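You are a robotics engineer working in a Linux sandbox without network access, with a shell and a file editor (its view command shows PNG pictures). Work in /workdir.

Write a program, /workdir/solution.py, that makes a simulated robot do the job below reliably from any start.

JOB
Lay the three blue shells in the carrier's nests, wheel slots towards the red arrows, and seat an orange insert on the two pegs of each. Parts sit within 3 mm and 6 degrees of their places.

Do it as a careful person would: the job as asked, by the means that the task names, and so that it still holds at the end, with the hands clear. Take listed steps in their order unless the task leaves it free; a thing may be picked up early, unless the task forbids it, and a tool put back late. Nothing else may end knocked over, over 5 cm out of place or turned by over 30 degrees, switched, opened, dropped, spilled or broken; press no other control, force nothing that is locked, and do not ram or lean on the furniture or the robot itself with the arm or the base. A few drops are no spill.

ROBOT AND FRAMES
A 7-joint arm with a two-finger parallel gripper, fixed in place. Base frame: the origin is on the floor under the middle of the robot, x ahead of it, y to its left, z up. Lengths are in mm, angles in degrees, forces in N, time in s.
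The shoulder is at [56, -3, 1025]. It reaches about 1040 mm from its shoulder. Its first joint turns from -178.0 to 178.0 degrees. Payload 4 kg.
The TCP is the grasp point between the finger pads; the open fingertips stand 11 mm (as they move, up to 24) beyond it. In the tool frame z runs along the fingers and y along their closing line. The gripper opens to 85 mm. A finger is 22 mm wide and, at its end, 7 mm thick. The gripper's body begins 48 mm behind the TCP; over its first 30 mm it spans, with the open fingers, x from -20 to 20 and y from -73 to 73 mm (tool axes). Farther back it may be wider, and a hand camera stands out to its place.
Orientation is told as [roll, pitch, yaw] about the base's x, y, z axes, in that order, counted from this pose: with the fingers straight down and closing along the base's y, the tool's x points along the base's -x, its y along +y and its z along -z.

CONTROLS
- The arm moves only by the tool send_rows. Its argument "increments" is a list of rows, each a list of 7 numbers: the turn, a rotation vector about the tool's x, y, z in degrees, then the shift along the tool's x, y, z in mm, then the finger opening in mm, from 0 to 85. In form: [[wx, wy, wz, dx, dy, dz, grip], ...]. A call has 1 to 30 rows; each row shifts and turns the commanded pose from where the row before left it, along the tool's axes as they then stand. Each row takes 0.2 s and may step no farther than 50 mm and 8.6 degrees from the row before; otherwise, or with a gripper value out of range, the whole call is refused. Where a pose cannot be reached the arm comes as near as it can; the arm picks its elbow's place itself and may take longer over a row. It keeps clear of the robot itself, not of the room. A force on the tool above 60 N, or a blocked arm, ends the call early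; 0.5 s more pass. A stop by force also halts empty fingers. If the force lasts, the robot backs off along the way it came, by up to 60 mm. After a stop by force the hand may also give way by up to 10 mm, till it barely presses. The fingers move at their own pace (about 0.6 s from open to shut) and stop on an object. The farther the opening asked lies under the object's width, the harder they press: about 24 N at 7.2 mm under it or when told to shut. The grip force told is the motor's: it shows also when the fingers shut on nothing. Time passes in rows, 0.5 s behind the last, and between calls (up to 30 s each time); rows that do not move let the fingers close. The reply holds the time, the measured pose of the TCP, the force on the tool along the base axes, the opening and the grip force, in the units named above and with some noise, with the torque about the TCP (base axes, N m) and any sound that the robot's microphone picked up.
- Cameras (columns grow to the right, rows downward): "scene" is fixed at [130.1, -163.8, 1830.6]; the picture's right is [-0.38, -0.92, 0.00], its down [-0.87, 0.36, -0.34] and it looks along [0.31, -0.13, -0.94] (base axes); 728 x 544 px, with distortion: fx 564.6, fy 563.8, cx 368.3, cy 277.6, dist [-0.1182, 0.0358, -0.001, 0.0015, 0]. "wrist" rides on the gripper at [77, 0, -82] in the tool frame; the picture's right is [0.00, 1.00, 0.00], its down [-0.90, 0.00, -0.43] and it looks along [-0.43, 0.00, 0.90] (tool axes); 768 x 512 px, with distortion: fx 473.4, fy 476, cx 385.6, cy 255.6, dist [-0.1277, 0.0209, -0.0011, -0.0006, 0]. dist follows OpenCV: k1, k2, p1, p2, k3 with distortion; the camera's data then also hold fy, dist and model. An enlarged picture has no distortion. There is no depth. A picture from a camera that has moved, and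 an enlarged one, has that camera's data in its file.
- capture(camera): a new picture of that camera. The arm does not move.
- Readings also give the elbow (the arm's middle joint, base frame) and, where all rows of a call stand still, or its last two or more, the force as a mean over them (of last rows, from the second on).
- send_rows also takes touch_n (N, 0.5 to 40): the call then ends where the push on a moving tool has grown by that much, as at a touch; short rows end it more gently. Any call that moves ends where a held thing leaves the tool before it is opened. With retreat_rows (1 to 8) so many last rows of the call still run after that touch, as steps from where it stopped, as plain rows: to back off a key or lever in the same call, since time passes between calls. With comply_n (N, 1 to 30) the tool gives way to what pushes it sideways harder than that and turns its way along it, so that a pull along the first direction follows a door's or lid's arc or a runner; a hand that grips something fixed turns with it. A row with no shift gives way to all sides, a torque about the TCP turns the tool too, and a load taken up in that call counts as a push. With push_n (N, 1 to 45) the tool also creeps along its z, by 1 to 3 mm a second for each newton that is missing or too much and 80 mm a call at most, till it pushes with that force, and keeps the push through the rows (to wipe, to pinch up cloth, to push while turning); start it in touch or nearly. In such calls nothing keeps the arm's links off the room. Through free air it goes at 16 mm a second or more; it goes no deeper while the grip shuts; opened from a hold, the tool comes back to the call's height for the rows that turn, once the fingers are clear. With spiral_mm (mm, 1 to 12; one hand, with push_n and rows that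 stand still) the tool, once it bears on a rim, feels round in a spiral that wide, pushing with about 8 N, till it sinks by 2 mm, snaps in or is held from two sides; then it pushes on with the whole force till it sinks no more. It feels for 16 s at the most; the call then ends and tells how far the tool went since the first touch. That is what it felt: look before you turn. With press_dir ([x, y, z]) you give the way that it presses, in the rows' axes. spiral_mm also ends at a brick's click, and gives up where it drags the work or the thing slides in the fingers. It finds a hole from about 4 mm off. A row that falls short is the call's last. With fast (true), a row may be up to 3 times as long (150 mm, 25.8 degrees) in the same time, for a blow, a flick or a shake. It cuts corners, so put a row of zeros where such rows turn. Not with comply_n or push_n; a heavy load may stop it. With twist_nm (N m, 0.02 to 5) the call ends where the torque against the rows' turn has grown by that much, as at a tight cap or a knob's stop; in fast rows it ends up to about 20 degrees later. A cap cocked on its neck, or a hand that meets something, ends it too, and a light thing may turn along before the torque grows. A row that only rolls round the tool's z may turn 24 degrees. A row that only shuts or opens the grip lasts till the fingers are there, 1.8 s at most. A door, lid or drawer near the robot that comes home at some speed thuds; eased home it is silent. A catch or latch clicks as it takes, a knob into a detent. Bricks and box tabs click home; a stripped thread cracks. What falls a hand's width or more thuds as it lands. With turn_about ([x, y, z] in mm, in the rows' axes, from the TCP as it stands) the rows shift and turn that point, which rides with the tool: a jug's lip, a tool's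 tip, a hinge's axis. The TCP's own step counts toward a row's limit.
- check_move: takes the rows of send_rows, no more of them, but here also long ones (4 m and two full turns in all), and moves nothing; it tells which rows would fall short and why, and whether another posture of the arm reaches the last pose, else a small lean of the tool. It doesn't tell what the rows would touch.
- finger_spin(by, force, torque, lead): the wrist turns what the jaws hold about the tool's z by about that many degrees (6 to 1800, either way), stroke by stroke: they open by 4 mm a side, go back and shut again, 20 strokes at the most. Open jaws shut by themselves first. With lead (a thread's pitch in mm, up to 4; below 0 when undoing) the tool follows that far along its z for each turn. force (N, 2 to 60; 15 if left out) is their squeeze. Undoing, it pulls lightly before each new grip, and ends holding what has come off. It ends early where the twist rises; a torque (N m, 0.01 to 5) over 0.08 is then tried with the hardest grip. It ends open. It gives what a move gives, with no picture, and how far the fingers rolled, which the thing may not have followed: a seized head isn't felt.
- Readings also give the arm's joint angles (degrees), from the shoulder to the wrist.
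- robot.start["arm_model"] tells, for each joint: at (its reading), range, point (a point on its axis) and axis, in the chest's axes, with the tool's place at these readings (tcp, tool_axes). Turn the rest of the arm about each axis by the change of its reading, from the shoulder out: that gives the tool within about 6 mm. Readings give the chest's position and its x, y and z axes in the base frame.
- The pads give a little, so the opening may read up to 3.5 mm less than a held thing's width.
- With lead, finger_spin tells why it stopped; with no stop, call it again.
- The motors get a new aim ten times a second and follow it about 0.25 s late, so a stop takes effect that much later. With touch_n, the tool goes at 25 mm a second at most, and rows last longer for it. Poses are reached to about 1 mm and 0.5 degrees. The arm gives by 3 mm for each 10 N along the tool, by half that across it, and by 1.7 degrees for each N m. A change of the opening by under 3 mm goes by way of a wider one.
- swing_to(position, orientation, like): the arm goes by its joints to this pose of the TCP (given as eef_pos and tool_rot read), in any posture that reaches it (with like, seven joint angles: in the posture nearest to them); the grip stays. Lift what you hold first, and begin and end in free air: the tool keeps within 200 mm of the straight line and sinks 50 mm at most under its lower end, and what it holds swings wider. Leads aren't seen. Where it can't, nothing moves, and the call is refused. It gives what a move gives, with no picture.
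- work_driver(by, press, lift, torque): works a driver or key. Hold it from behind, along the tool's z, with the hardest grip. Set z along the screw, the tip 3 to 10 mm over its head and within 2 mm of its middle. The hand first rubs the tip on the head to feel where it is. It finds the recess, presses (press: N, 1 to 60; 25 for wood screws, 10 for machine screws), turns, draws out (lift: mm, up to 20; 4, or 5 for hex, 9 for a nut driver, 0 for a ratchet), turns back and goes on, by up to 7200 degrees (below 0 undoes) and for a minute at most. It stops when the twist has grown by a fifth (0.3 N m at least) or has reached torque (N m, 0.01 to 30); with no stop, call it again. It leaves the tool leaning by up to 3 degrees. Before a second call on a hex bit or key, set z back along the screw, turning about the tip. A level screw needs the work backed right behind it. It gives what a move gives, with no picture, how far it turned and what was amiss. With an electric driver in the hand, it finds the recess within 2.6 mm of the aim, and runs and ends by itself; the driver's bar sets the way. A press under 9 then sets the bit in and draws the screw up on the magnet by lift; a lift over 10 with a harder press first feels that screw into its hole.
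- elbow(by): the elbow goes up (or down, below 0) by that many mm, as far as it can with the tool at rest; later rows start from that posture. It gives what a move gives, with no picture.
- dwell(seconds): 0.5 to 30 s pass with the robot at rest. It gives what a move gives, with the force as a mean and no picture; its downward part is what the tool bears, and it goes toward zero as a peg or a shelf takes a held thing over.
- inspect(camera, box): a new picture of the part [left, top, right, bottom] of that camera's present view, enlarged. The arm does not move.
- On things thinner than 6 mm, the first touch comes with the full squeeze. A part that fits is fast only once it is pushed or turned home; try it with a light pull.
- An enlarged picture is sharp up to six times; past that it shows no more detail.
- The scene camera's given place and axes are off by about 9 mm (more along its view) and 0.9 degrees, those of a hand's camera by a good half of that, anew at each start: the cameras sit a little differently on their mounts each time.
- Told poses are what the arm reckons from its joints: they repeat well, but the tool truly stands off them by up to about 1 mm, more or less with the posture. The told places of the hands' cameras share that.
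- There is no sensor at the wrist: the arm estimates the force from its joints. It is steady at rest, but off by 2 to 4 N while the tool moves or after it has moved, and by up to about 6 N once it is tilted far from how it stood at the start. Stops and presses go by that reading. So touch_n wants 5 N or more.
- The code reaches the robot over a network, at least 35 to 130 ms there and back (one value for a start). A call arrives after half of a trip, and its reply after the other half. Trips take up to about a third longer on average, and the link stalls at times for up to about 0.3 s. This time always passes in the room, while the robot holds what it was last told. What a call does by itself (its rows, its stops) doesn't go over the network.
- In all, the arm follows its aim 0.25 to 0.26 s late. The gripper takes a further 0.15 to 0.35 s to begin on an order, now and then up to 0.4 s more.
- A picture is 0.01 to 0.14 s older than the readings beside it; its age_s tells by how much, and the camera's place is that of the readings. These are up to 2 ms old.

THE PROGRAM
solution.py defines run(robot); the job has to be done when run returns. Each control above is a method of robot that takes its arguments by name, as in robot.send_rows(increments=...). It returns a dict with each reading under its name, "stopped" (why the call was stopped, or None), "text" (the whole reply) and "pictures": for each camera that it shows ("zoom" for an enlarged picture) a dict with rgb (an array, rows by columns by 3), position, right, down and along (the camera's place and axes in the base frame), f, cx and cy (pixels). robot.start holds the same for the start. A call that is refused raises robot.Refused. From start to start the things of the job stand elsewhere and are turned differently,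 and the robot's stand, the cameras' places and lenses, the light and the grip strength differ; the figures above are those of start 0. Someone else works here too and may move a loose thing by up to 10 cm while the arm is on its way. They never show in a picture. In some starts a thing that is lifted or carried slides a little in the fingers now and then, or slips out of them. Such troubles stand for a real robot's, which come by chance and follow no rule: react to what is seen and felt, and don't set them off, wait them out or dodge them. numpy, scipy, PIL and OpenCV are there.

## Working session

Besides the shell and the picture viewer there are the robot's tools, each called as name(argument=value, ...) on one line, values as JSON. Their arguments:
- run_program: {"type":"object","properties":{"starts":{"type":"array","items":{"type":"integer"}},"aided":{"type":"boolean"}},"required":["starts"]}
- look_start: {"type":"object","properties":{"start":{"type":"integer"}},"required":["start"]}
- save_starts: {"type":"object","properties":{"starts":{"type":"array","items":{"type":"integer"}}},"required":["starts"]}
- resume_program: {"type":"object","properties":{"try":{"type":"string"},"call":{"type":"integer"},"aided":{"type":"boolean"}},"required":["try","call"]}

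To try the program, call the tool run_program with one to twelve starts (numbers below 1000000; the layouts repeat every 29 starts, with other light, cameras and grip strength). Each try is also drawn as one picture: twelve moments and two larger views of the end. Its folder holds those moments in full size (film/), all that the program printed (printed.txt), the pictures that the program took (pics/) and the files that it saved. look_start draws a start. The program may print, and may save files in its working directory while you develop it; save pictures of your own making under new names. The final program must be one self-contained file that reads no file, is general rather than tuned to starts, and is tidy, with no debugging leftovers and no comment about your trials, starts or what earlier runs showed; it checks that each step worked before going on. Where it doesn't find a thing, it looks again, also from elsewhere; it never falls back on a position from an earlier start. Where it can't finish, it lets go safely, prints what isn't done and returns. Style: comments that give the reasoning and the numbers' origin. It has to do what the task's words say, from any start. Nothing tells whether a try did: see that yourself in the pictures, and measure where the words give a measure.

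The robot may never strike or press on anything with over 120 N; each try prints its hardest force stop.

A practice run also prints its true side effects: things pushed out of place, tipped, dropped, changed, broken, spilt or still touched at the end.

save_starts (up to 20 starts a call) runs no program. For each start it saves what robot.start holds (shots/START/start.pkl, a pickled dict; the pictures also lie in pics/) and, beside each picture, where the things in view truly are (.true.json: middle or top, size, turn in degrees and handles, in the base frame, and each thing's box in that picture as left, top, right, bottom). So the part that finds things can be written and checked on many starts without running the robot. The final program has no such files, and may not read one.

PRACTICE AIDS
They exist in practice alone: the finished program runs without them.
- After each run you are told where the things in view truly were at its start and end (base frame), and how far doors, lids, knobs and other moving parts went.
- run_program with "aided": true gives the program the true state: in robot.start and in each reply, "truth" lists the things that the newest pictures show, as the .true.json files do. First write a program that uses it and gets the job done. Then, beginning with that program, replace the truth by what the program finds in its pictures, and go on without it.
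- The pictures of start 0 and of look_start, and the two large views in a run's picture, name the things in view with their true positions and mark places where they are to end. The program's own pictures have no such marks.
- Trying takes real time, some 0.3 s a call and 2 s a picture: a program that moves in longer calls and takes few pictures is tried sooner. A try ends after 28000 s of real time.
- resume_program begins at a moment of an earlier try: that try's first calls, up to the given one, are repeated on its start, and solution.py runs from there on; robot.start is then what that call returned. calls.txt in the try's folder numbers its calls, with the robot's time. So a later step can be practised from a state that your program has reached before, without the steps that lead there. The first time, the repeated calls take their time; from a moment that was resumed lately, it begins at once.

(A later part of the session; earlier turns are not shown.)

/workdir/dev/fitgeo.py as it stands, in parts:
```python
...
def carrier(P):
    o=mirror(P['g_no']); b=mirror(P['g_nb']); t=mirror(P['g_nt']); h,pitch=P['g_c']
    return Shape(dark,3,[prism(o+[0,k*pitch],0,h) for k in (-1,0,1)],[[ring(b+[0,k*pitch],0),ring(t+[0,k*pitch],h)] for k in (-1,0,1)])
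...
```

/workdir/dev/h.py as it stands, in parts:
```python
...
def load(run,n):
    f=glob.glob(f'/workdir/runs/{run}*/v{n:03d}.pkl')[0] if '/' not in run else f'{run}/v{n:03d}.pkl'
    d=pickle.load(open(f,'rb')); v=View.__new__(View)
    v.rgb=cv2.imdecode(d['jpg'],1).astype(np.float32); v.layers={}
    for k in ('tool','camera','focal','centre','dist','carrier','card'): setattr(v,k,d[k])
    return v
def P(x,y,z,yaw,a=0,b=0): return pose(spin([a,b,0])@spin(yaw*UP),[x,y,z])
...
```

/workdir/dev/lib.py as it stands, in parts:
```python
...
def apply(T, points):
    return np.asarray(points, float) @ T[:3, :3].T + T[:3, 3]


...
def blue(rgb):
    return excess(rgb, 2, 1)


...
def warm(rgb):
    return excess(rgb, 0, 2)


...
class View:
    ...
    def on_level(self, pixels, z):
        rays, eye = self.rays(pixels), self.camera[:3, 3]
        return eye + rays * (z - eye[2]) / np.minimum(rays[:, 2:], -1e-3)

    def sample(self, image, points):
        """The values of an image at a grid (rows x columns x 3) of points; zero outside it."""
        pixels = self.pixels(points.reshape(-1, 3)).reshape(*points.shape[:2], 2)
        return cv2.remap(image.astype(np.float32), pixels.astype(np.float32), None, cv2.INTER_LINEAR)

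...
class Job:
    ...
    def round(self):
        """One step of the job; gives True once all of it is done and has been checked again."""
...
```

```bash
cd /workdir; grep -E '>>|!!|grip|feel' runs/014_start33/log.txt | sed 's/ t [0-9.]* \[.*$//; s/^ *//' | cut -c1-150 | head -50; echo; grep -B4 '!!' runs/014_start33/log.txt | sed 's/^ *//' | cut -c1-200 | head -18
```

```text
>> find_carrier 
>> shell_round 
>> lay_shell  (21.7 -340.9 -8.1 y-174.0 t-0.1,-0.3) 100.00
grip 85.00  -> 85.10 (-77.4 -228.5 339.0 y-180.0 t-22.8,-23.8) op 85.1 F [1.1, 0.1, 3.3]
feel (15.1 -342.5 20.2 y6.0 t-0.0,-0.0) 3  -> 0.76 (14.8 -341.8 20.3 y6.0 t-0.1,-0.2) op 85.1 F [-0.5, 0.4, 2.0]
>> take  75.60 82.60
grip 0  -> 79.50 (15.2 -342.1 21.5 y6.0 t0.1,0.0) op 79.5 F [-1.2, 3.0, 2.8]
!! move the arm was stopped: stopped in row 20: the held thing left the tool; the commanded pose is now the measured one
>> recover 
grip 0  -> 0.00 (9.5 -23.4 74.2 y131.4 t-0.6,-0.1) op 0.0 F [-0.9, -1.6, 1.2]
grip 85.00  -> 85.10 (9.5 -23.4 74.2 y131.4 t-0.5,-0.0) op 85.1 F [-0.8, -1.3, 0.8]
>> shell_round 
>> lay_shell  (-90.5 -508.6 -8.9 y135.5 t-0.4,-0.1) 100.00
grip 85.00  -> 85.10 (-153.3 -291.7 338.3 y-180.0 t-43.1,-28.1) op 85.1 F [0.6, -1.8, 3.7]
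feel (-95.4 -505.1 20.0 y-44.8 t-0.0,-0.1) 3  -> 1.12 (-95.4 -505.8 20.9 y-44.7 t0.2,0.1) op 85.1 F [-1.1, 0.7, 2.6]
>> take  75.60 82.60
grip 0  -> 79.50 (-95.3 -505.8 21.0 y-44.7 t0.3,0.0) op 79.5 F [-1.2, 1.0, 4.3]
>> set_down  (5.8 100.0 32.4 y-179.9 t-0.2,-0.3) 85.00
feel (5.8 100.0 28.4 y-179.9 t-0.2,-0.3) 2  -> 4.74 (5.8 100.1 33.1 y-179.8 t-0.1,-0.3) op 79.5 F [0.2, 0.6, 2.4]
grip 85.00  -> 85.10 (5.8 100.1 33.1 y-179.8 t-0.1,-0.3) op 85.1 F [-0.4, 0.3, 1.8]
>> check  100.00
>> shell_round 
>> fetch_shell  (86.3 -522.4 -8.6 y106.0 t-0.1,-0.1) v20
grip 20  -> 20.40 (58.2 -425.7 64.7 y-164.2 t-33.7,-9.9) op 20.4 F [1.0, 0.3, 1.2]
feel (66.6 -455.6 21.5 y-163.9 t-33.8,-9.8) 3  -> 0.51 (66.7 -456.1 21.6 y-164.0 t-33.7,-9.7) op 20.4 F [-1.8, -0.3, 1.5]
>> take  0.80 7
grip 0  -> 2.00 (66.8 -456.0 21.9 y-164.1 t-33.8,-9.6) op 2.0 F [-2.5, 0.2, 1.8]
feel (-26.0 -338.8 17.9 y-164.1 t-33.8,-9.6) 3  -> 3.49 (-25.8 -339.6 21.3 y-163.9 t-34.0,-9.9) op 2.0 F [-0.4, -0.2, 2.3]
grip 16  -> 16.00 (-25.7 -339.6 21.3 y-164.0 t-34.0,-9.9) op 16.0 F [0.2, 0.1, 1.4]
>> shell_round 
>> lay_shell  (-5.4 -408.0 -8.2 y106.2 t-0.2,-0.1) 100.00
grip 85.00  -> 85.10 (-77.1 -228.9 338.4 y179.9 t-22.8,-23.4) op 85.1 F [0.2, 0.7, 2.7]
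feel (-7.9 -403.1 20.3 y-73.9 t-0.1,-0.0) 3  -> 0.63 (-7.5 -402.7 20.2 y-74.1 t-0.1,-0.0) op 85.1 F [-0.7, 0.6, 2.3]
>> take  75.60 82.60
grip 0  -> 79.50 (-7.5 -403.0 21.0 y-74.1 t-0.1,-0.0) op 79.5 F [-1.4, -0.4, 2.1]
>> set_down  (6.3 99.9 32.1 y179.8 t0.5,-0.1) 85.00
feel (6.3 99.9 28.1 y179.8 t0.5,-0.1) 2  -> 13.18 (6.0 99.7 41.2 y179.4 t0.8,-0.0) op 79.5 F [-0.9, -0.2, 2.8]
!! set_down something lies under the part
>> recover 
grip 0  -> 79.50 (6.0 99.7 41.2 y179.4 t0.8,-0.0) op 79.5 F [-0.7, -0.4, 2.4]
!! move the arm was stopped: stopped in row 21: the held thing left the tool; the commanded pose is now the measured one
>> shell_round 
!! shell_round no loose shell was found
>> recover 
grip 0  -> 0.00 (3.8 263.6 338.1 y-180.0 t5.9,-12.7) op 0.0 F [1.5, 0.6, 1.7]
grip 85.00  -> 84.80 (3.8 263.7 338.1 y-180.0 t5.9,-12.7) op 84.8 F [2.6, 0.6, 1.3]
>> shell_round 
>> lay_shell  (4.4 -262.7 -8.5 y75.3 t-0.4,0.0) 100.00
grip 85.00  -> 84.80 (-78.0 -228.8 337.8 y179.9 t-22.7,-23.8) op 84.8 F [-0.6, 2.3, 2.8]
feel (6.6 -256.3 19.7 y-104.7 t-0.1,-0.1) 3  -> 0.34 (6.5 -256.1 19.4 y-104.8 t0.0,-0.2) op 84.8 F [-0.5, 0.4, 1.6]

feel (15.1 -342.5 20.2 y6.0 t-0.0,-0.0) 3  -> 0.76 (14.8 -341.8 20.3 y6.0 t-0.1,-0.2) op 85.1 F [-0.5, 0.4, 2.0] t 46.0 [-37, 52, 17, 75, -17, 55, -117]
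>> take  75.60 82.60
grip 0  -> 79.50 (15.2 -342.1 21.5 y6.0 t0.1,0.0) op 79.5 F [-1.2, 3.0, 2.8] t 47.7 [-37, 52, 18, 74, -17, 56, -117]
move (15.2 -342.1 76.0 y6.0 t0.1,0.0) 15  -> None (15.4 -341.1 74.7 y6.0 t0.1,0.1) op 79.5 F [0.1, 1.9, 0.9] t 49.3 [-36, 48, 19, 72, -16, 62, -118]
!! move the arm was stopped: stopped in row 20: the held thing left the tool; the commanded pose is now the measured one
--
locate [v27] [SHELL] (-0.3 99.4 44.2 y0.5 t-0.3,-0.0) -> [(-0.7 99.1 43.2 y0.7 t-0.8,0.1) 0.80]
>> set_down  (6.3 99.9 32.1 y179.8 t0.5,-0.1) 85.00
move (6.3 99.9 44.1 y179.8 t0.5,-0.1) 10 {'within': 1} -> None (5.9 99.9 44.1 y179.4 t0.6,-0.4) op 79.5 F [0.7, 0.9, 1.6] t 160.2 [22, 33, 27, 114, -25, 38, 21]
feel (6.3 99.9 28.1 y179.8 t0.5,-0.1) 2  -> 13.18 (6.0 99.7 41.2 y179.4 t0.8,-0.0) op 79.5 F [-0.9, -0.2, 2.8] t 161.8 [21, 34, 26, 114, -25, 38, 21]
!! set_down something lies under the part
>> recover 
grip 0  -> 79.50 (6.0 99.7 41.2 y179.4 t0.8,-0.0) op 79.5 F [-0.7, -0.4, 2.4] t 162.6 [21, 34, 26, 114, -25, 38, 21]
move (6.0 99.7 76.0 y179.4 t0.8,-0.0) 15  -> None (5.8 100.7 76.0 y179.5 t0.8,-0.0) op 79.5 F [-0.2, 0.6, 2.3] t 164.0 [24, 30, 29, 112, -22, 43, 18]
!! move the arm was stopped: stopped in row 21: the held thing left the tool; the commanded pose is now the measured one
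--
move (-154.0 -292.3 338.1 y180.0 t-43.2,-28.3) 25  -> None (-153.2 -292.1 338.1 y-179.9 t-43.1,-28.5) op 0.0 F [-0.5, -2.0, 0.6] t 179.7 [-26, -14, 24, 128, 36, 16, 22]
spot_shells v30 (95.0 25.5 -12.0 y0.0 t0.0,0.0) 759.57 -> []
```

View /workdir/runs/014_start33/film.png

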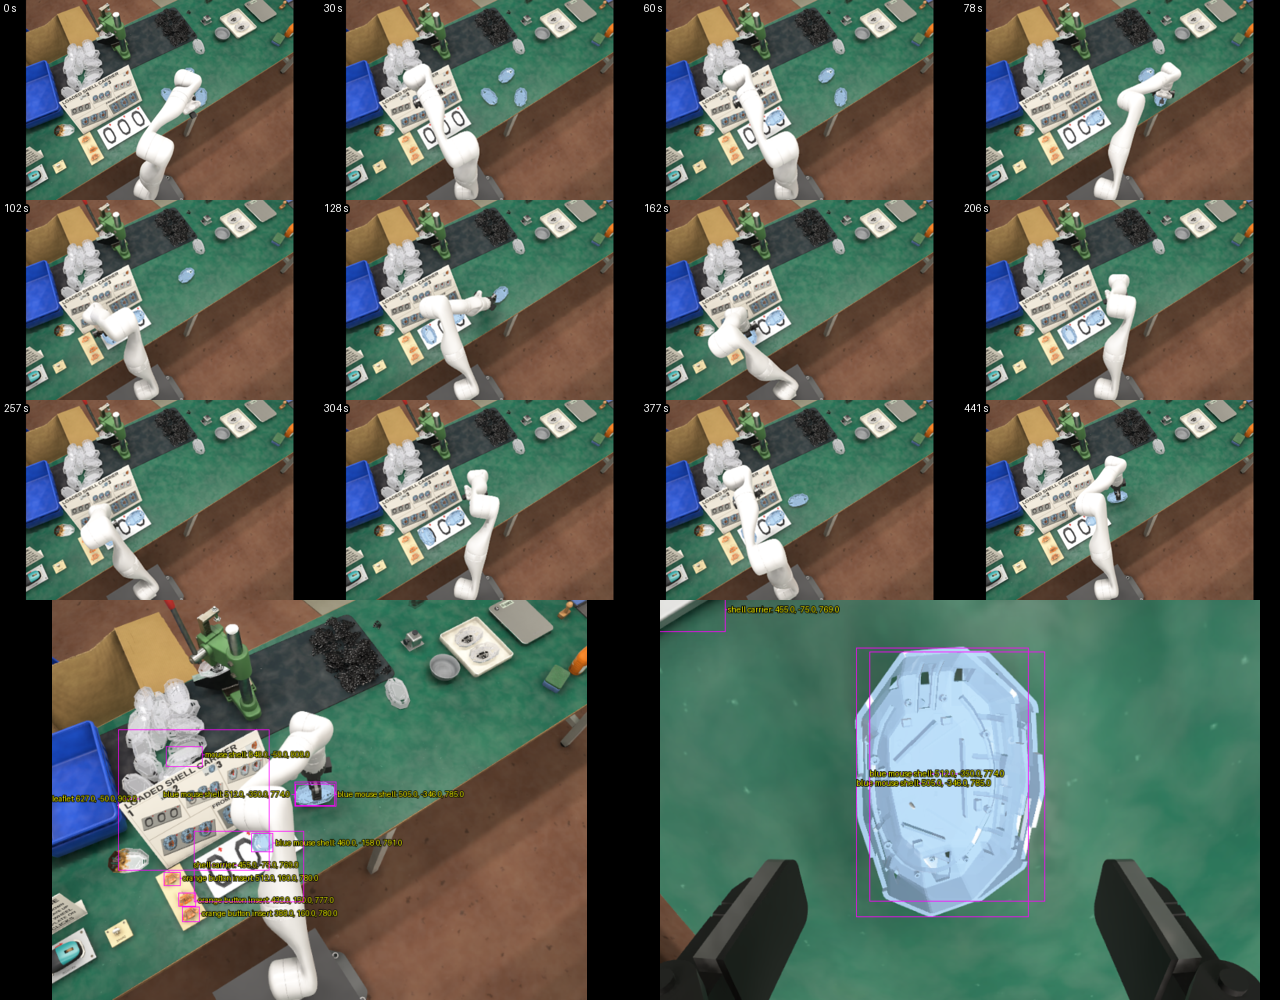

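```bash
cd /workdir; grep -E 'spot_shells|locate|>> (shell_round|check|lay|fetch)' runs/014_start33/log.txt | sed 's/^ *//; s/ (95.0.*759.57//' | cut -c1-170 | sed -n '12,62p' | grep -v OPENINGS; cd dev; python3 h.py 014_start33 10 11 12 17 18 19
```

```text
locate [v10] [SHELL] (21.7 -340.9 -8.1 y-174.0 t-0.1,-0.3) -> [(21.1 -341.9 -10.8 y-174.0 t-0.0,-0.0) 0.97]
>> shell_round 
spot_shells v11 -> []
spot_shells v12 -> []
spot_shells v13 -> [(88.8 -525.7 -12.0 y109.8 t0.0,0.0) (-91.2 -513.2 -12.0 y139.8 t0.0,0.0)]
locate [v14] [SHELL] (-91.2 -513.2 -12.0 y139.8 t0.0,0.0) -> [(-90.3 -510.2 -11.1 y135.9 t-0.7,-0.3) 0.81]
locate [v14] [SHELL] (-90.3 -510.2 -11.1 y135.9 t-0.7,-0.3) -> [(-90.5 -508.6 -8.9 y135.5 t-0.4,-0.1) 0.90]
locate [v14] [SHELL] (-91.2 -513.2 -12.0 y-40.2 t0.0,0.0) -> [(-91.4 -509.7 -11.9 y-45.2 t-0.0,-0.1) 0.27]
locate [v14] [SHELL] (-91.4 -509.7 -11.9 y-45.2 t-0.0,-0.1) -> [(-90.9 -505.1 -5.4 y-45.5 t1.7,-1.5) 0.28]
>> lay_shell  (-90.5 -508.6 -8.9 y135.5 t-0.4,-0.1) 100.00
locate [v15] [SHELL] (-90.5 -508.6 -8.9 y135.5 t-0.4,-0.1) -> [(-91.0 -509.4 -10.9 y135.2 t-0.0,-0.1) 0.97]
locate [v16] [SHELL] (0.1 100.1 45.1 y0.2 t0.2,0.2) -> [(0.2 100.2 43.7 y0.1 t0.4,0.5) 0.89]
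>> check  100.00
locate [v17] [SHELL] (-0.0 100.0 0.0 y0.0 t0.0,0.0) -> [(0.2 100.1 0.6 y0.1 t-0.1,0.3) 0.87]
locate [v18] [INSERT] (0.2 100.1 2.6 y0.1 t-0.1,0.3) -> [(0.2 100.1 2.6 y0.1 t-0.1,0.3) 0.00]
>> shell_round 
spot_shells v19 -> []
spot_shells v20 -> [(87.8 -526.2 -12.0 y109.8 t0.0,0.0)]
locate [v21] [SHELL] (87.8 -526.2 -12.0 y109.8 t0.0,0.0) -> [(87.2 -524.4 -10.9 y105.8 t-0.5,-0.3) 0.87]
locate [v21] [SHELL] (87.2 -524.4 -10.9 y105.8 t-0.5,-0.3) -> [(86.3 -522.4 -8.6 y106.0 t-0.1,-0.1) 0.98]
locate [v21] [SHELL] (87.8 -526.2 -12.0 y-70.2 t0.0,0.0) -> [(87.3 -524.1 -11.9 y-74.7 t-0.1,-0.1) 0.17]
locate [v21] [SHELL] (87.3 -524.1 -11.9 y-74.7 t-0.1,-0.1) -> [(88.4 -524.1 -13.5 y-75.0 t-4.9,-4.6) 0.24]
>> fetch_shell  (86.3 -522.4 -8.6 y106.0 t-0.1,-0.1) v20
locate [v22] [SHELL] (86.3 -522.4 -8.6 y106.0 t-0.1,-0.1) -> [(86.4 -524.3 -10.8 y106.1 t-0.1,-0.1) 0.87]
>> shell_round 
spot_shells v23 -> []
spot_shells v24 -> [(-2.8 -410.9 -12.0 y109.8 t0.0,0.0)]
locate [v25] [SHELL] (-2.8 -410.9 -12.0 y109.8 t0.0,0.0) -> [(-5.1 -409.3 -10.5 y106.3 t-0.8,-0.1) 0.87]
locate [v25] [SHELL] (-5.1 -409.3 -10.5 y106.3 t-0.8,-0.1) -> [(-5.4 -408.0 -8.2 y106.2 t-0.2,-0.1) 0.98]
locate [v25] [SHELL] (-2.8 -410.9 -12.0 y-70.2 t0.0,0.0) -> [(-5.3 -408.5 -11.9 y-73.7 t-0.0,-0.0) 0.18]
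locate [v25] [SHELL] (-5.3 -408.5 -11.9 y-73.7 t-0.0,-0.0) -> [(-5.8 -407.5 -9.3 y-73.6 t-2.9,-0.2) 0.23]
>> lay_shell  (-5.4 -408.0 -8.2 y106.2 t-0.2,-0.1) 100.00
locate [v26] [SHELL] (-5.4 -408.0 -8.2 y106.2 t-0.2,-0.1) -> [(-6.2 -409.0 -10.7 y106.1 t-0.1,-0.0) 0.97]
locate [v27] [SHELL] (-0.3 99.4 44.2 y0.5 t-0.3,-0.0) -> [(-0.7 99.1 43.2 y0.7 t-0.8,0.1) 0.80]
>> shell_round 
spot_shells v28 -> [(4.2 -264.1 -12.0 y79.8 t0.0,0.0)]
spot_shells v29 -> []
spot_shells v30 -> []
spot_shells v31 -> [(-1.6 92.7 -12.0 y-0.2 t0.0,0.0)]
>> shell_round 
spot_shells v32 -> [(4.9 -263.4 -12.0 y79.8 t0.0,0.0)]
spot_shells v33 -> [(6.2 -262.2 -12.0 y79.8 t0.0,0.0)]
locate [v34] [SHELL] (6.2 -262.2 -12.0 y79.8 t0.0,0.0) -> [(4.7 -262.8 -9.9 y75.3 t-0.4,-0.3) 0.91]
locate [v34] [SHELL] (4.7 -262.8 -9.9 y75.3 t-0.4,-0.3) -> [(4.4 -262.7 -8.5 y75.3 t-0.4,0.0) 0.98]
```

View /tmp/a.png

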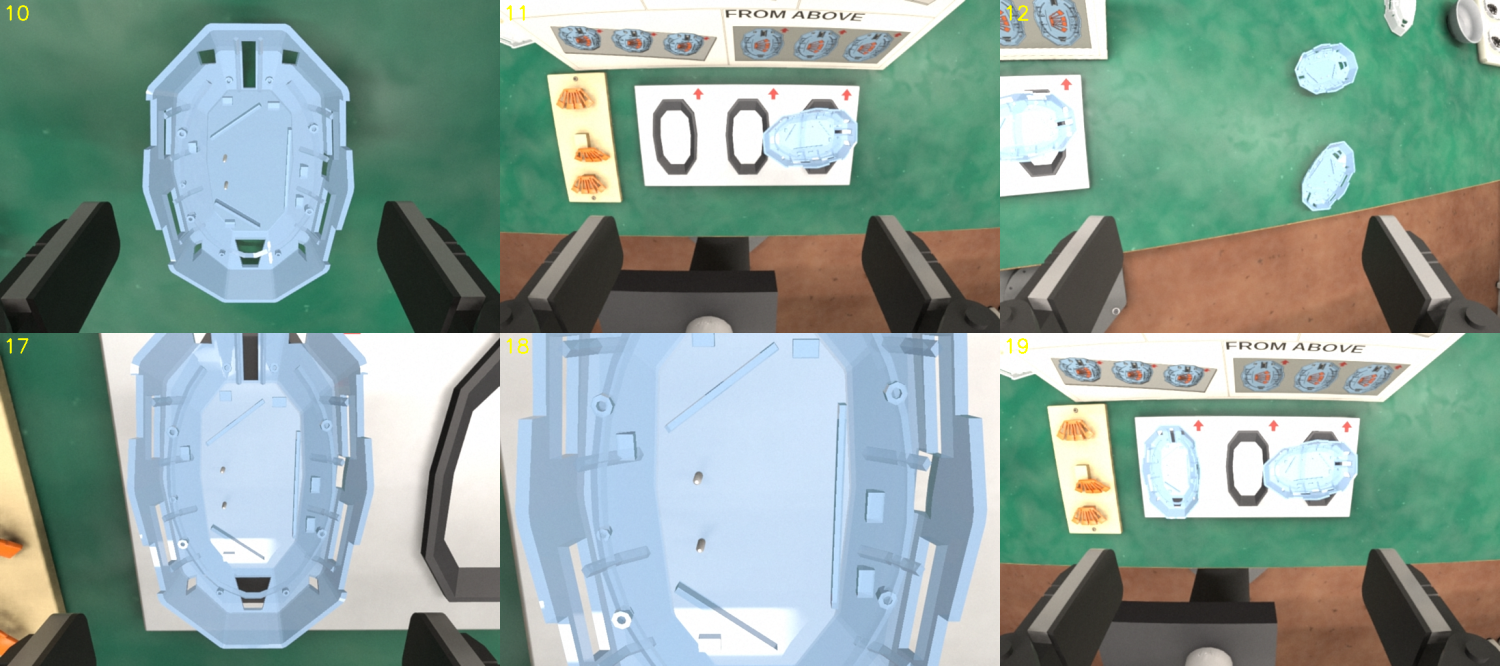

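```bash
cd /workdir/dev; cat > t4.py <<'E'
from h import *
def st(v,pts,name):
    px=v.sample(v.rgb,pts[None])[0]; q=lambda a:np.percentile(a,[10,50,90]).round(3).tolist()
    print(name,np.median(px,0),'blue',q(blue(px)),'warm',q(warm(px)))
g=np.array([(x,y,10) for x in range(-40,41,4) for y in range(-20,21,4)],float)
for r,n,poses in [('014_start33',19,[(0,100,0,0),(5,-83,5,-84)]),('014_start33',12,[(88,-524,-12,106),(-91,-509,-12,135)]),('014_start33',13,[(88,-524,-12,106)]),('012_start0',36,[(0,100,0,0)])]:
    v=load(r,n)
    for p in poses: st(v,apply(v.carrier@P(*p),g),f'{r} {n} shell')
    st(v,apply(v.carrier,np.array([(x,y,0) for x in (-62,-58) for y in range(-150,150,5)],float)),'   plate')
    st(v,apply(v.carrier,np.array([(x,y,-12) for x in (-100,-110) for y in range(-350,150,5)],float)),'   mat')
for d in sorted(glob.glob('/workdir/runs/013_start*')):
    n=len(glob.glob(d+'/v*.pkl')); v=load(d,n-2)
    st(v,apply(v.carrier,np.array([(x,y,0) for x in (-62,-58) for y in range(-50,150,5)],float)),d[-2:]+'   plate')
E
python3 t4.py
```

```text
014_start33 19 shell [249.53 254.62 254.71] blue [-0.001, 0.0, 0.017] warm [-0.079, -0.01, 0.0]
014_start33 19 shell [235.53 254.59 254.83] blue [-0.001, 0.0, 0.009] warm [-0.083, -0.037, -0.013]
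   plate [254.47 254.53 254.66] blue [-0.001, 0.0, 0.029] warm [-0.095, -0.0, 0.001]
   mat [ 78.23 144.46 114.29] blue [-0.116, -0.107, -0.096] warm [-0.217, -0.164, -0.132]
014_start33 12 shell [215.62 254.19 254.66] blue [-0.001, 0.0, 0.012] warm [-0.094, -0.078, -0.061]
014_start33 12 shell [215.79 254.26 254.66] blue [-0.001, 0.0, 0.017] warm [-0.1, -0.077, -0.062]
   plate [0. 0. 0.] blue [-0.0, 0.0, 0.0] warm [-0.0, 0.0, 0.0]
   mat [ 81.39 160.2  125.55] blue [-0.111, -0.098, 0.0] warm [-0.191, -0.13, 0.0]
014_start33 13 shell [200.45 237.26 254.79] blue [0.016, 0.033, 0.045] warm [-0.125, -0.111, -0.088]
   plate [0. 0. 0.] blue [0.0, 0.0, 0.0] warm [0.0, 0.0, 0.0]
   mat [0. 0. 0.] blue [-0.097, 0.0, 0.0] warm [-0.125, 0.0, 0.0]
012_start0 36 shell [221.27 242.66 250.03] blue [0.01, 0.015, 0.054] warm [-0.143, -0.058, -0.047]
   plate [232.7  237.08 229.14] blue [-0.019, -0.009, 0.051] warm [-0.128, 0.008, 0.018]
   mat [ 55.3  120.47  92.17] blue [-0.123, -0.113, 0.0] warm [-0.218, -0.166, 0.0]
32   plate [196.   197.05 202.74] blue [0.012, 0.014, 0.016] warm [-0.018, -0.016, -0.013]
33   plate [254.31 250.14 243.75] blue [-0.015, -0.012, -0.01] warm [0.015, 0.02, 0.023]
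34   plate [197.68 200.93 199.67] blue [-0.007, -0.004, -0.001] warm [-0.007, -0.004, -0.0]
37   plate [175.45 178.45 177.72] blue [-0.003, -0.002, 0.0] warm [-0.006, -0.005, -0.003]
38   plate [150.04 156.99 163.84] blue [0.017, 0.02, 0.023] warm [-0.044, -0.041, -0.037]
39   plate [235.33 237.82 241.04] blue [0.005, 0.006, 0.008] warm [-0.013, -0.012, -0.008]
40   plate [189.05 196.66 201.32] blue [0.007, 0.01, 0.014] warm [-0.031, -0.029, -0.026]
42   plate [212.78 217.9  216.34] blue [-0.005, -0.003, -0.001] warm [-0.01, -0.008, -0.006]
43   plate [228.41 238.12 242.98] blue [0.008, 0.011, 0.013] warm [-0.031, -0.028, -0.026]
48   plate [224.11 230.57 237.99] blue [0.012, 0.015, 0.018] warm [-0.032, -0.028, -0.024]
49   plate [183.4  192.32 189.99] blue [-0.006, -0.002, 0.001] warm [-0.02, -0.017, -0.013]
50   plate [226.58 233.36 231.86] blue [-0.008, -0.004, 0.003] warm [-0.016, -0.011, -0.004]
```

```bash
cd /workdir/dev; cat > t5.py <<'E'
from h import *
for r,a,b in [('014_start33',20,21),('014_start33',24,25),('014_start33',17,18),('012_start0',12,11),('012_start0',37,38)]:
    A,B=load(r,a),load(r,b)
    pts=B.on_level([(x,y) for x in range(20,B.rgb.shape[1]-20,20) for y in range(20,B.rgb.shape[0]-20,20)],770)
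    pa,pb=A.sample(A.rgb,pts[None])[0],B.sample(B.rgb,pts[None])[0]; ok=(pa.max(1)<245)&(pa.min(1)>5)
    print(r,a,b,np.median(pb[ok]/pa[ok],0),'means',A.rgb.mean(),B.rgb.mean(),B.rgb.shape)
for n in range(1,30): v=load('014_start33',n); print(n,round(float(v.rgb.mean())),round(float(((v.rgb/255)**2.2).mean()),3),round(float((v.rgb.max(2)>250).mean()),2),end=' | ')
E
python3 t5.py; python3 h.py 014_start33 19 20 21 28 31 32
```

```text
014_start33 20 21 [0.79 0.8  0.8 ] means 130.77266 120.938614 (512, 768, 3)
014_start33 24 25 [0.87 0.87 0.87] means 118.62692 136.2891 (512, 768, 3)
014_start33 17 18 [1.01 1.02 1.01] means 163.46861 203.77701 (512, 768, 3)
012_start0 12 11 [1. 1. 1.] means 173.79192 146.84564 (512, 768, 3)
012_start0 37 38 [0.88 0.87 0.86] means 121.7693 135.75119 (512, 768, 3)
1 127 0.268 0.08 | 2 137 0.34 0.14 | 3 140 0.365 0.24 | 4 121 0.291 0.1 | 5 122 0.304 0.17 | 6 111 0.254 0.05 | 7 136 0.346 0.22 | 8 115 0.221 0.05 | 9 127 0.248 0.01 | 10 116 0.237 0.02 | 11 138 0.352 0.22 | 12 139 0.313 0.09 | 13 128 0.258 0.03 | 14 118 0.217 0.02 | 15 113 0.221 0.0 | 16 153 0.424 0.09 | 17 163 0.466 0.12 | 18 204 0.637 0.13 | 19 144 0.378 0.24 | 20 131 0.278 0.08 | 21 121 0.237 0.0 | 22 121 0.239 0.0 | 23 143 0.372 0.24 | 24 119 0.233 0.07 | 25 136 0.296 0.05 | 26 104 0.196 0.01 | 27 159 0.459 0.23 | 28 144 0.38 0.25 | 29 132 0.289 0.09 | 
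```

View /tmp/a.png

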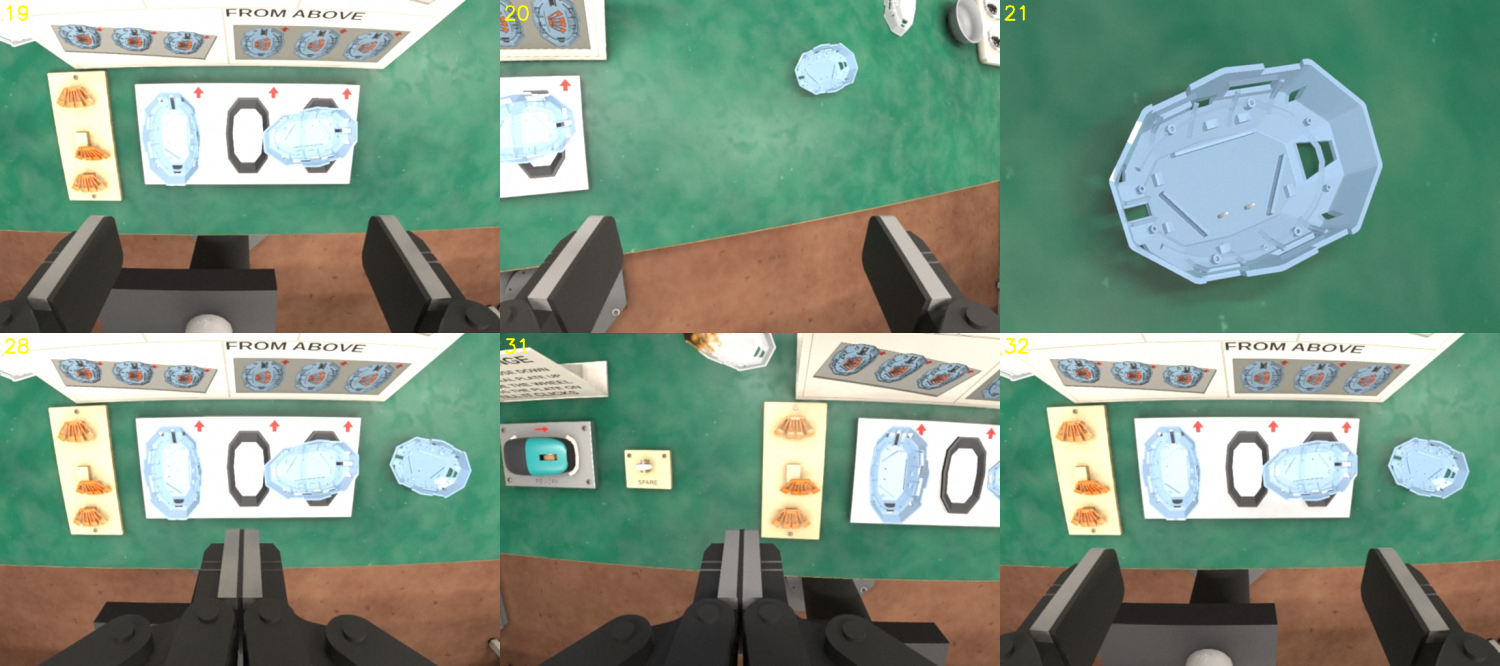

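```bash
cd /workdir; grep -E '>>|!!|feel|fit_ins|push' runs/014_start43/log.txt | sed 's/ t [0-9.]* \[.*$//; s/^ *//' | cut -c1-150 | sed -n '1,75p'; grep -B2 -A3 'left the tool' runs/014_start43/log.txt | sed 's/^ *//' | cut -c1-170
```

```text
>> find_carrier 
>> shell_round 
>> lay_shell  (-15.6 -241.4 -9.1 y16.8 t0.1,-0.1) 100.00
feel (-8.7 -240.3 19.9 y-163.3 t0.0,0.0) 3  -> 0.38 (-8.6 -240.5 19.6 y-163.6 t-0.2,0.2) op 85.2 F [-1.8, 0.3, -1.5]
>> take  75.60 82.60
>> set_down  (6.1 100.1 31.7 y179.8 t0.0,0.0) 85.00
feel (6.1 100.1 27.7 y179.8 t0.0,0.0) 2  -> 4.51 (6.5 99.9 32.2 y179.8 t0.2,-0.1) op 79.6 F [-1.0, 1.2, 0.7]
>> check  100.00
>> shell_round 
>> lay_shell  (-10.2 -374.7 -9.7 y170.6 t0.1,-0.1) 0.00
feel (-16.0 -375.7 19.7 y-9.7 t-0.0,-0.0) 3  -> 0.48 (-15.8 -376.1 19.9 y-9.5 t-0.1,-0.1) op 85.2 F [-1.1, 0.9, 0.9]
>> take  75.60 82.60
>> set_down  (6.7 0.1 31.8 y179.9 t-0.2,0.1) 85.00
feel (6.7 0.1 27.8 y179.9 t-0.2,0.1) 2  -> 4.54 (6.7 0.1 32.3 y179.7 t-0.1,0.1) op 79.6 F [-2.6, 0.0, 1.5]
>> check  0.00
>> shell_round 
>> fetch_shell  (-56.5 -522.9 -9.0 y142.8 t0.1,-0.4) v25
feel (-113.7 -480.4 21.1 y52.5 t-21.4,-27.8) 3  -> 0.39 (-113.6 -480.7 21.3 y52.9 t-21.5,-28.0) op 20.4 F [-4.0, 0.9, 0.0]
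>> take  0.80 7
feel (-141.0 -361.9 17.6 y52.6 t-21.3,-28.4) 3  -> 3.42 (-141.2 -361.5 21.0 y52.5 t-21.9,-28.9) op 2.0 F [-1.3, 0.4, 2.1]
>> shell_round 
>> lay_shell  (-82.9 -403.5 -9.7 y142.6 t-0.0,-0.2) -100.00
feel (-87.8 -402.1 19.6 y142.4 t0.1,-0.0) 3  -> 0.25 (-88.0 -402.0 19.6 y142.4 t0.0,-0.1) op 85.2 F [-1.8, 0.5, 0.6]
>> take  75.60 82.60
!! move the arm was stopped: stopped in row 19: the held thing left the tool; the commanded pose is now the measured one
>> recover 
>> shell_round 
>> lay_shell  (-19.7 -206.1 -8.8 y36.4 t0.2,-0.1) -100.00
!! lay_shell the shell is not where it was
>> recover 
>> shell_round 
>> lay_shell  (-92.5 -217.8 -8.8 y35.5 t0.1,0.3) -100.00
feel (-87.4 -214.6 19.7 y-144.6 t0.0,0.1) 3  -> 0.58 (-86.9 -214.3 19.6 y-144.8 t-0.1,0.2) op 85.2 F [-2.6, 0.1, 0.5]
>> take  75.60 82.60
>> set_down  (6.6 -99.9 31.4 y179.9 t0.1,0.0) 85.00
feel (6.6 -99.9 27.4 y179.9 t0.1,0.0) 2  -> 4.58 (6.6 -100.0 32.0 y179.7 t0.3,-0.0) op 79.6 F [-2.2, 0.6, 0.5]
>> check  -100.00
>> insert_round 
fit_insert [v50] [487.7, 161.0, 774.4] -> (-66.7 234.5 7.3 y-88.0 t0.5,0.1)
>> handle_insert  (-66.7 234.5 7.3 y-88.0 t0.5,0.1) v50 v49
fit_insert [v50 v51] [487.8, 159.7, 778.7] -> (-66.8 234.4 6.5 y-88.0 t-0.3,0.0)
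feel (-66.8 234.4 28.2 y92.0 t0.0,0.0) 2  -> 0.71 (-67.3 234.6 28.6 y91.9 t0.1,0.0) op 37.6 F [-2.1, -0.1, 0.9]
>> take  24.30 29.80
>> seat  (-554.8 75.2 -749.1 y179.8 t0.1,0.4) -100.00
feel (-0.0 -100.6 25.5 y180.0 t1.4,0.2) 1  -> 4.24 (0.2 -101.0 29.7 y-179.9 t1.2,0.2) op 28.0 F [-0.9, 0.2, 0.3]
push {'push_n': 10, 'spiral_mm': 2} (0.5 -101.3 29.0 y179.2 t1.1,-0.2) [0.4, 4.4, 7.3] None ["joints allow a turn about the tool's z of: [190.0, -200.
>> check  -100.00
>> insert_round 
fit_insert [v60] [565.0, 149.2, 774.4] -> (10.3 221.8 11.0 y-98.5 t-6.9,-27.4)
>> handle_insert  (10.3 221.8 11.0 y-98.5 t-6.9,-27.4) v60 v59
fit_insert [v60 v61] [564.9, 147.0, 782.4] -> (9.0 223.8 5.0 y-93.0 t23.6,17.4)
>> lay_flat  (9.0 223.8 5.0 y-93.0 t23.6,17.4) v59
feel (3.3 223.7 13.9 y173.2 t0.0,0.0) 2  -> 1.41 (3.9 223.4 15.1 y173.1 t0.3,0.1) op 61.6 F [-0.7, -0.4, 0.6]
>> take  45.18 57.30
feel (9.1 327.8 5.6 y173.2 t0.0,0.0) 2  -> 4.05 (9.9 326.8 9.5 y173.0 t-0.3,0.1) op 53.2 F [-1.4, 0.5, 2.8]
>> insert_round 
fit_insert [v64] [567.9, 250.1, 774.4] -> (14.0 328.8 -11.0 y-92.9 t0.2,0.3)
>> handle_insert  (14.0 328.8 -11.0 y-92.9 t0.2,0.3) v64 v63
fit_insert [v64 v65] [568.4, 254.1, 760.4] -> (14.2 329.1 -11.6 y-93.0 t-0.3,0.1)
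feel (14.2 329.1 10.1 y87.0 t0.0,0.0) 2  -> 1.28 (14.0 329.5 11.3 y87.1 t0.1,-0.0) op 38.0 F [-0.2, -1.3, 3.8]
>> take  24.30 29.80
>> seat  (-555.0 75.0 -747.6 y180.0 t0.1,0.4) 0.00
!! move the arm was stopped: stopped in row 11: the held thing left the tool; the commanded pose is now the measured one
>> recover 
>> insert_round 
fit_insert [v67] [549.5, 132.5, 774.4] -> (-5.2 206.6 -0.1 y-49.8 t1.9,-2.8)
>> handle_insert  (-5.2 206.6 -0.1 y-49.8 t1.9,-2.8) v67 v66
fit_insert [v67 v68] [549.4, 131.8, 771.3] -> (-5.0 206.8 -3.5 y-49.8 t-0.1,-0.5)
feel (-5.0 206.8 18.3 y130.2 t0.0,0.0) 2  -> 10.93 (-4.6 207.2 29.2 y130.2 t0.2,-0.1) op 38.0 F [-1.0, 0.7, 1.4]
!! handle_insert the fingers did not get down to the insert
>> recover 
>> insert_round 
fit_insert [v70] [549.8, 132.8, 774.4] -> (-5.1 206.6 -1.2 y-49.6 t-0.9,1.4)
>> handle_insert  (-5.1 206.6 -1.2 y-49.6 t-0.9,1.4) v70 v69
fit_insert [v70 v71] [549.5, 131.8, 770.2] -> (-5.2 206.9 -3.4 y-49.7 t-0.1,-0.6)
grip 0  -> 79.60 (-88.0 -402.0 20.1 y142.4 t0.0,-0.1) op 79.6 F [-1.6, 0.7, 1.2] t 141.7 [-32, 61, 40, 64, -38, 68, 34]
move (-88.0 -402.0 76.0 y142.4 t0.0,-0.1) 15  -> None (-88.0 -402.0 76.4 y142.4 t0.0,-0.1) op 79.6 F [-2.9, 0.3, -1.1] t 143.3 [-33, 57, 41, 61, -35, 74, 32]
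!! move the arm was stopped: stopped in row 19: the held thing left the tool; the commanded pose is now the measured one
>> recover 
grip 0  -> 0.00 (-10.2 -149.0 75.5 y23.6 t-0.4,-0.2) op 0.0 F [-1.6, -0.1, -0.7] t 148.4 [10, 57, 68, 86, -54, 74, -91]
grip 85.00  -> 85.20 (-10.1 -149.0 75.5 y23.6 t-0.4,-0.2) op 85.2 F [-1.0, -0.1, -0.9] t 150.0 [10, 57, 68, 86, -54, 74, -91]
--
>> seat  (-555.0 75.0 -747.6 y180.0 t0.1,0.4) 0.00
move (13.9 329.5 76.0 y87.0 t0.1,-0.0) 15  -> None (13.9 329.5 74.5 y87.0 t0.1,-0.0) op 28.0 F [0.0, -0.4, -2.0] t 307.1 [175, -62, 113, 77, 57, 76, -155]
!! move the arm was stopped: stopped in row 11: the held thing left the tool; the commanded pose is now the measured one
>> recover 
grip 0  -> 0.00 (-12.1 110.3 75.1 y149.1 t-0.2,0.3) op 0.0 F [-1.3, -0.3, 0.2] t 310.5 [143, -65, 99, 97, 65, 79, -86]
grip 38.00  -> 38.00 (-12.1 110.3 75.1 y149.1 t-0.2,0.3) op 38.0 F [-1.1, -1.0, -0.5] t 311.9 [143, -65, 99, 97, 65, 79, -86]
```

View /workdir/runs/014_start43/film.png

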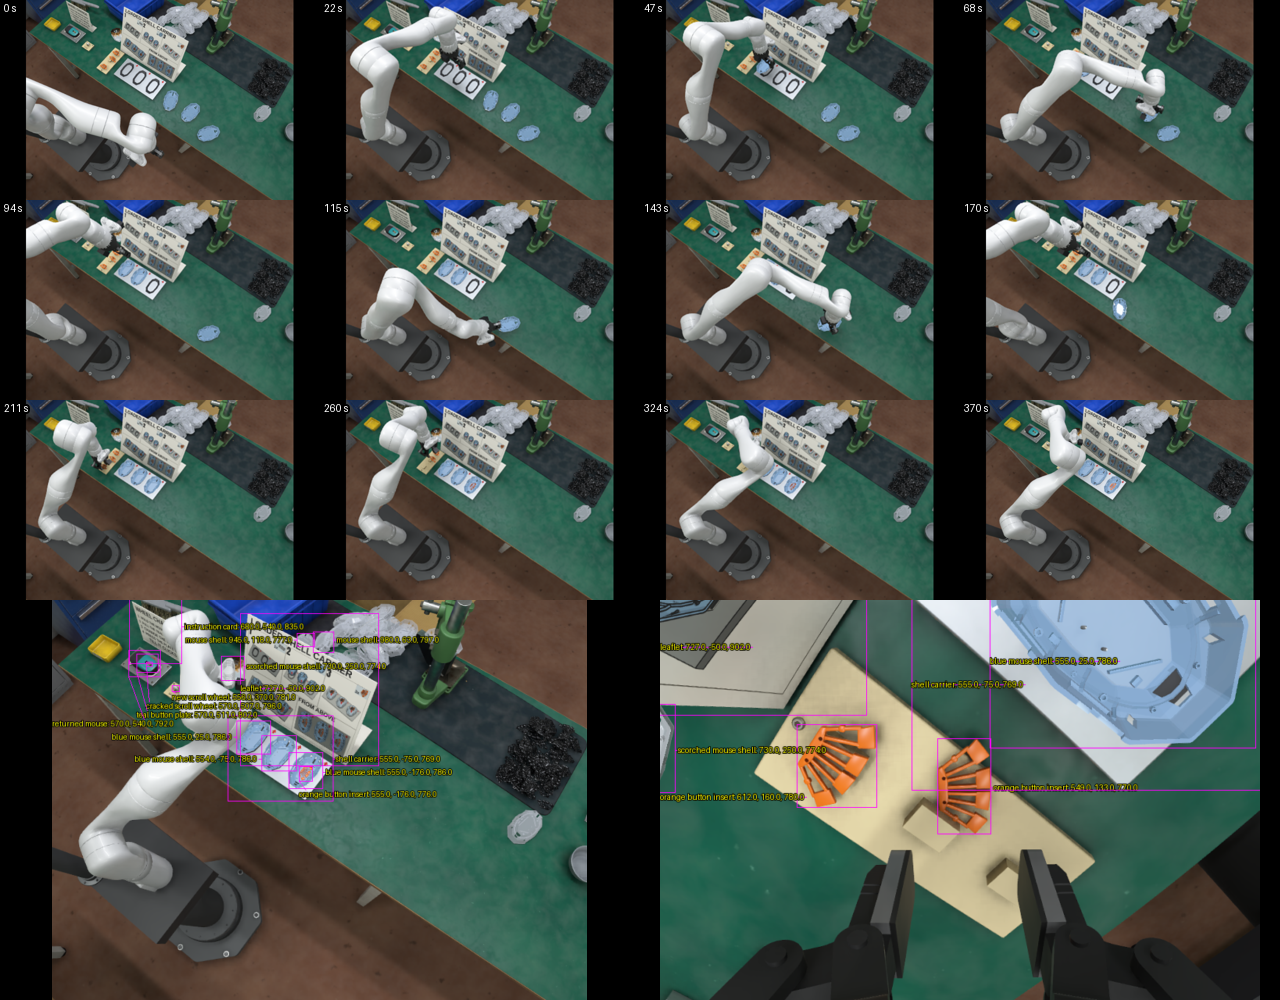

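```bash
cd /workdir; for s in 0 43; do awk '/>> seat/{p=1} />> insert_round/{p=0} p' runs/014_start$s/log.txt | grep -E 'PEGS|INSERT|feel|push|grip|>>' | sed 's/ t [0-9.]* \[.*$//; s/^ *//; s/\] (.*) -> /] /' | cut -c1-140; done | head -60; grep -m1 push runs/014_start43/log.txt | cut -c1-600
```

```text
>> seat  (-505.1 75.8 -748.1 y180.0 t-0.1,0.2) -100.00
locate [v41] [PEGS] [(-0.4 -100.6 0.8 y0.1 t-0.1,0.3) 1.00]
locate [v42] [INSERT] [(-25.3 -100.4 48.8 y0.3 t-0.3,1.4) 0.88]
locate [v43] [INSERT] [(0.2 -99.6 13.2 y0.2 t0.1,-0.6) 0.89]
feel (-0.4 -100.4 26.3 y-179.9 t0.1,-0.1) 1  -> 3.45 (-0.2 -99.7 29.6 y-179.8 t0.0,-0.5) op 27.9 F [-0.9, -0.7, 2.4]
push {'push_n': 10, 'spiral_mm': 2} (-0.3 -99.7 29.0 y179.4 t-0.1,-1.1) [2.8, 2.7, 5.5] None ["joints allow a turn about the tool's z of: [2
locate [v44] [INSERT] [(0.1 -100.0 5.5 y-0.7 t-0.2,-0.6) 0.89]
grip 34  -> 34.10 (-0.4 -99.8 29.6 y179.2 t-0.1,-1.1) op 34.1 F [0.4, -0.3, 1.7]
>> check  -100.00
locate [v46] [INSERT] [(-0.3 -100.0 2.7 y-0.6 t-0.1,-0.3) 0.99]
>> seat  (-505.3 76.7 -747.2 y-179.6 t0.1,0.5) 0.00
locate [v55] [PEGS] [(-0.1 -0.1 0.8 y-0.0 t-0.2,-0.0) 1.00]
locate [v56] [INSERT] [(-25.1 1.6 50.4 y-0.6 t7.4,-0.0) 0.87]
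locate [v57] [INSERT] [(0.4 0.2 13.5 y-0.0 t-0.1,-0.3) 0.90]
feel (-0.1 2.5 24.4 y-179.3 t-7.4,1.2) 1  -> 4.39 (0.6 2.5 28.7 y-179.4 t-7.4,1.2) op 28.4 F [-1.4, -0.9, 2.1]
push {'push_n': 10, 'spiral_mm': 2} (-0.1 1.8 28.2 y179.8 t-7.5,0.7) [3.1, 0.4, 7.9] None ["joints allow a turn about the tool's z of: [240.
locate [v58] [INSERT] [(0.0 -0.9 6.5 y-0.8 t-0.3,-0.5) 0.91]
grip 34  -> 34.10 (-0.4 1.8 29.7 y179.8 t-7.4,0.6) op 34.1 F [0.6, -0.6, 4.0]
>> check  0.00
locate [v60] [INSERT] [(-0.1 0.1 2.7 y-0.3 t-0.1,-0.2) 0.99]
>> seat  (-506.1 75.4 -749.9 y-0.3 t-0.2,-0.2) 100.00
locate [v65] [PEGS] [(-0.4 100.2 0.5 y0.1 t-0.2,-0.2) 1.00]
locate [v66] [INSERT] [(24.3 98.8 46.8 y1.1 t-1.1,-0.1) 0.93]
locate [v67] [INSERT] [(0.1 100.0 13.2 y0.1 t-0.1,-0.2) 0.91]
feel (-0.9 100.2 24.6 y-1.1 t0.3,0.0) 1  -> 4.74 (-1.4 99.6 29.2 y-1.1 t0.2,0.1) op 27.9 F [0.7, 0.2, 1.4]
push {'push_n': 10, 'spiral_mm': 2} (-1.2 99.5 28.7 y0.7 t0.3,-0.5) [2.9, 2.4, 7.6] None ["joints allow a turn about the tool's z of: [360.0
locate [v68] [INSERT] [(-0.4 99.5 6.6 y1.6 t-0.1,-0.7) 0.89]
locate [v69] [INSERT] [(-0.5 100.1 13.2 y0.1 t-0.4,-0.1) 0.90]
feel (-1.0 100.2 24.6 y-0.8 t0.2,0.0) 1  -> 4.85 (-0.8 100.2 29.4 y-0.8 t0.4,-0.1) op 27.9 F [0.0, 0.2, 2.9]
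push {'push_n': 10, 'spiral_mm': 2} (-0.7 99.7 28.9 y-1.7 t0.7,-0.5) [2.2, 4.8, 7.0] None ["joints allow a turn about the tool's z of: [360.
locate [v70] [INSERT] [(0.1 99.8 6.8 y-1.0 t0.3,-0.7) 0.89]
locate [v71] [INSERT] [(-0.8 100.6 12.4 y-0.1 t0.1,-0.1) 0.89]
feel (-1.0 100.2 24.6 y-0.6 t0.2,0.0) 1  -> 4.71 (-1.0 100.3 29.3 y-0.4 t-0.0,-0.2) op 27.9 F [0.3, 1.1, 1.8]
push {'push_n': 10, 'spiral_mm': 2} (-1.0 100.5 28.5 y-1.4 t-0.4,-0.5) [3.1, -1.7, 7.0] None ["joints allow a turn about the tool's z of: [3
locate [v72] [INSERT] [(-0.2 100.2 6.4 y-0.9 t-0.8,-0.7) 0.91]
grip 34  -> 33.70 (-1.1 100.4 28.6 y-1.5 t-0.5,-0.5) op 33.7 F [-0.6, -1.7, 2.0]
>> check  100.00
locate [v74] [INSERT] [(0.4 100.8 2.7 y0.4 t-0.1,-0.3) 0.99]
>> check  -100.00
locate [v76] [INSERT] [(-0.3 -100.5 2.7 y-0.6 t-0.0,-0.2) 0.99]
>> check  0.00
locate [v78] [INSERT] [(-0.0 -0.0 2.7 y-0.2 t-0.1,-0.3) 0.99]
>> check  100.00
locate [v80] [INSERT] [(0.8 101.3 2.9 y0.5 t-0.1,-0.4) 0.99]
>> recover 
>> seat  (-554.8 75.2 -749.1 y179.8 t0.1,0.4) -100.00
locate [v53] [PEGS] [(-0.2 -100.4 0.7 y-0.1 t-0.0,0.3) 1.00]
locate [v54] [INSERT] [(-24.9 -101.0 47.6 y-0.3 t-1.4,1.1) 0.88]
locate [v55] [INSERT] [(0.3 -100.5 12.3 y-0.0 t-0.2,0.3) 0.89]
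feel (-0.0 -100.6 25.5 y180.0 t1.4,0.2) 1  -> 4.24 (0.2 -101.0 29.7 y-179.9 t1.2,0.2) op 28.0 F [-0.9, 0.2, 0.3]
push {'push_n': 10, 'spiral_mm': 2} (0.5 -101.3 29.0 y179.2 t1.1,-0.2) [0.4, 4.4, 7.3] None ["joints allow a turn about the tool's z of: [19
locate [v56] [INSERT] [(0.5 -101.1 6.2 y-0.8 t-0.2,-0.1) 0.88]
grip 34  -> 33.60 (0.4 -101.0 29.4 y179.2 t1.1,-0.1) op 33.6 F [-0.6, 1.8, -1.6]
>> check  -100.00
locate [v58] [INSERT] [(-0.0 -101.2 2.5 y0.1 t-0.2,-0.2) 0.99]
>> seat  (-555.0 75.0 -747.6 y180.0 t0.1,0.4) 0.00
>> recover 
grip 0  -> 0.00 (-12.1 110.3 75.1 y149.1 t-0.2,0.3) op 0.0 F [-1.3, -0.3, 0.2]
grip 38.00  -> 38.00 (-12.1 110.3 75.1 y149.1 t-0.2,0.3) op 38.0 F [-1.1, -1.0, -0.5]
      push {'push_n': 10, 'spiral_mm': 2} (0.5 -101.3 29.0 y179.2 t1.1,-0.2) [0.4, 4.4, 7.3] None ["joints allow a turn about the tool's z of: [190.0, -200.0]", 'the tool went since the first touch: [0.2, -0.4, -0.2]']
```

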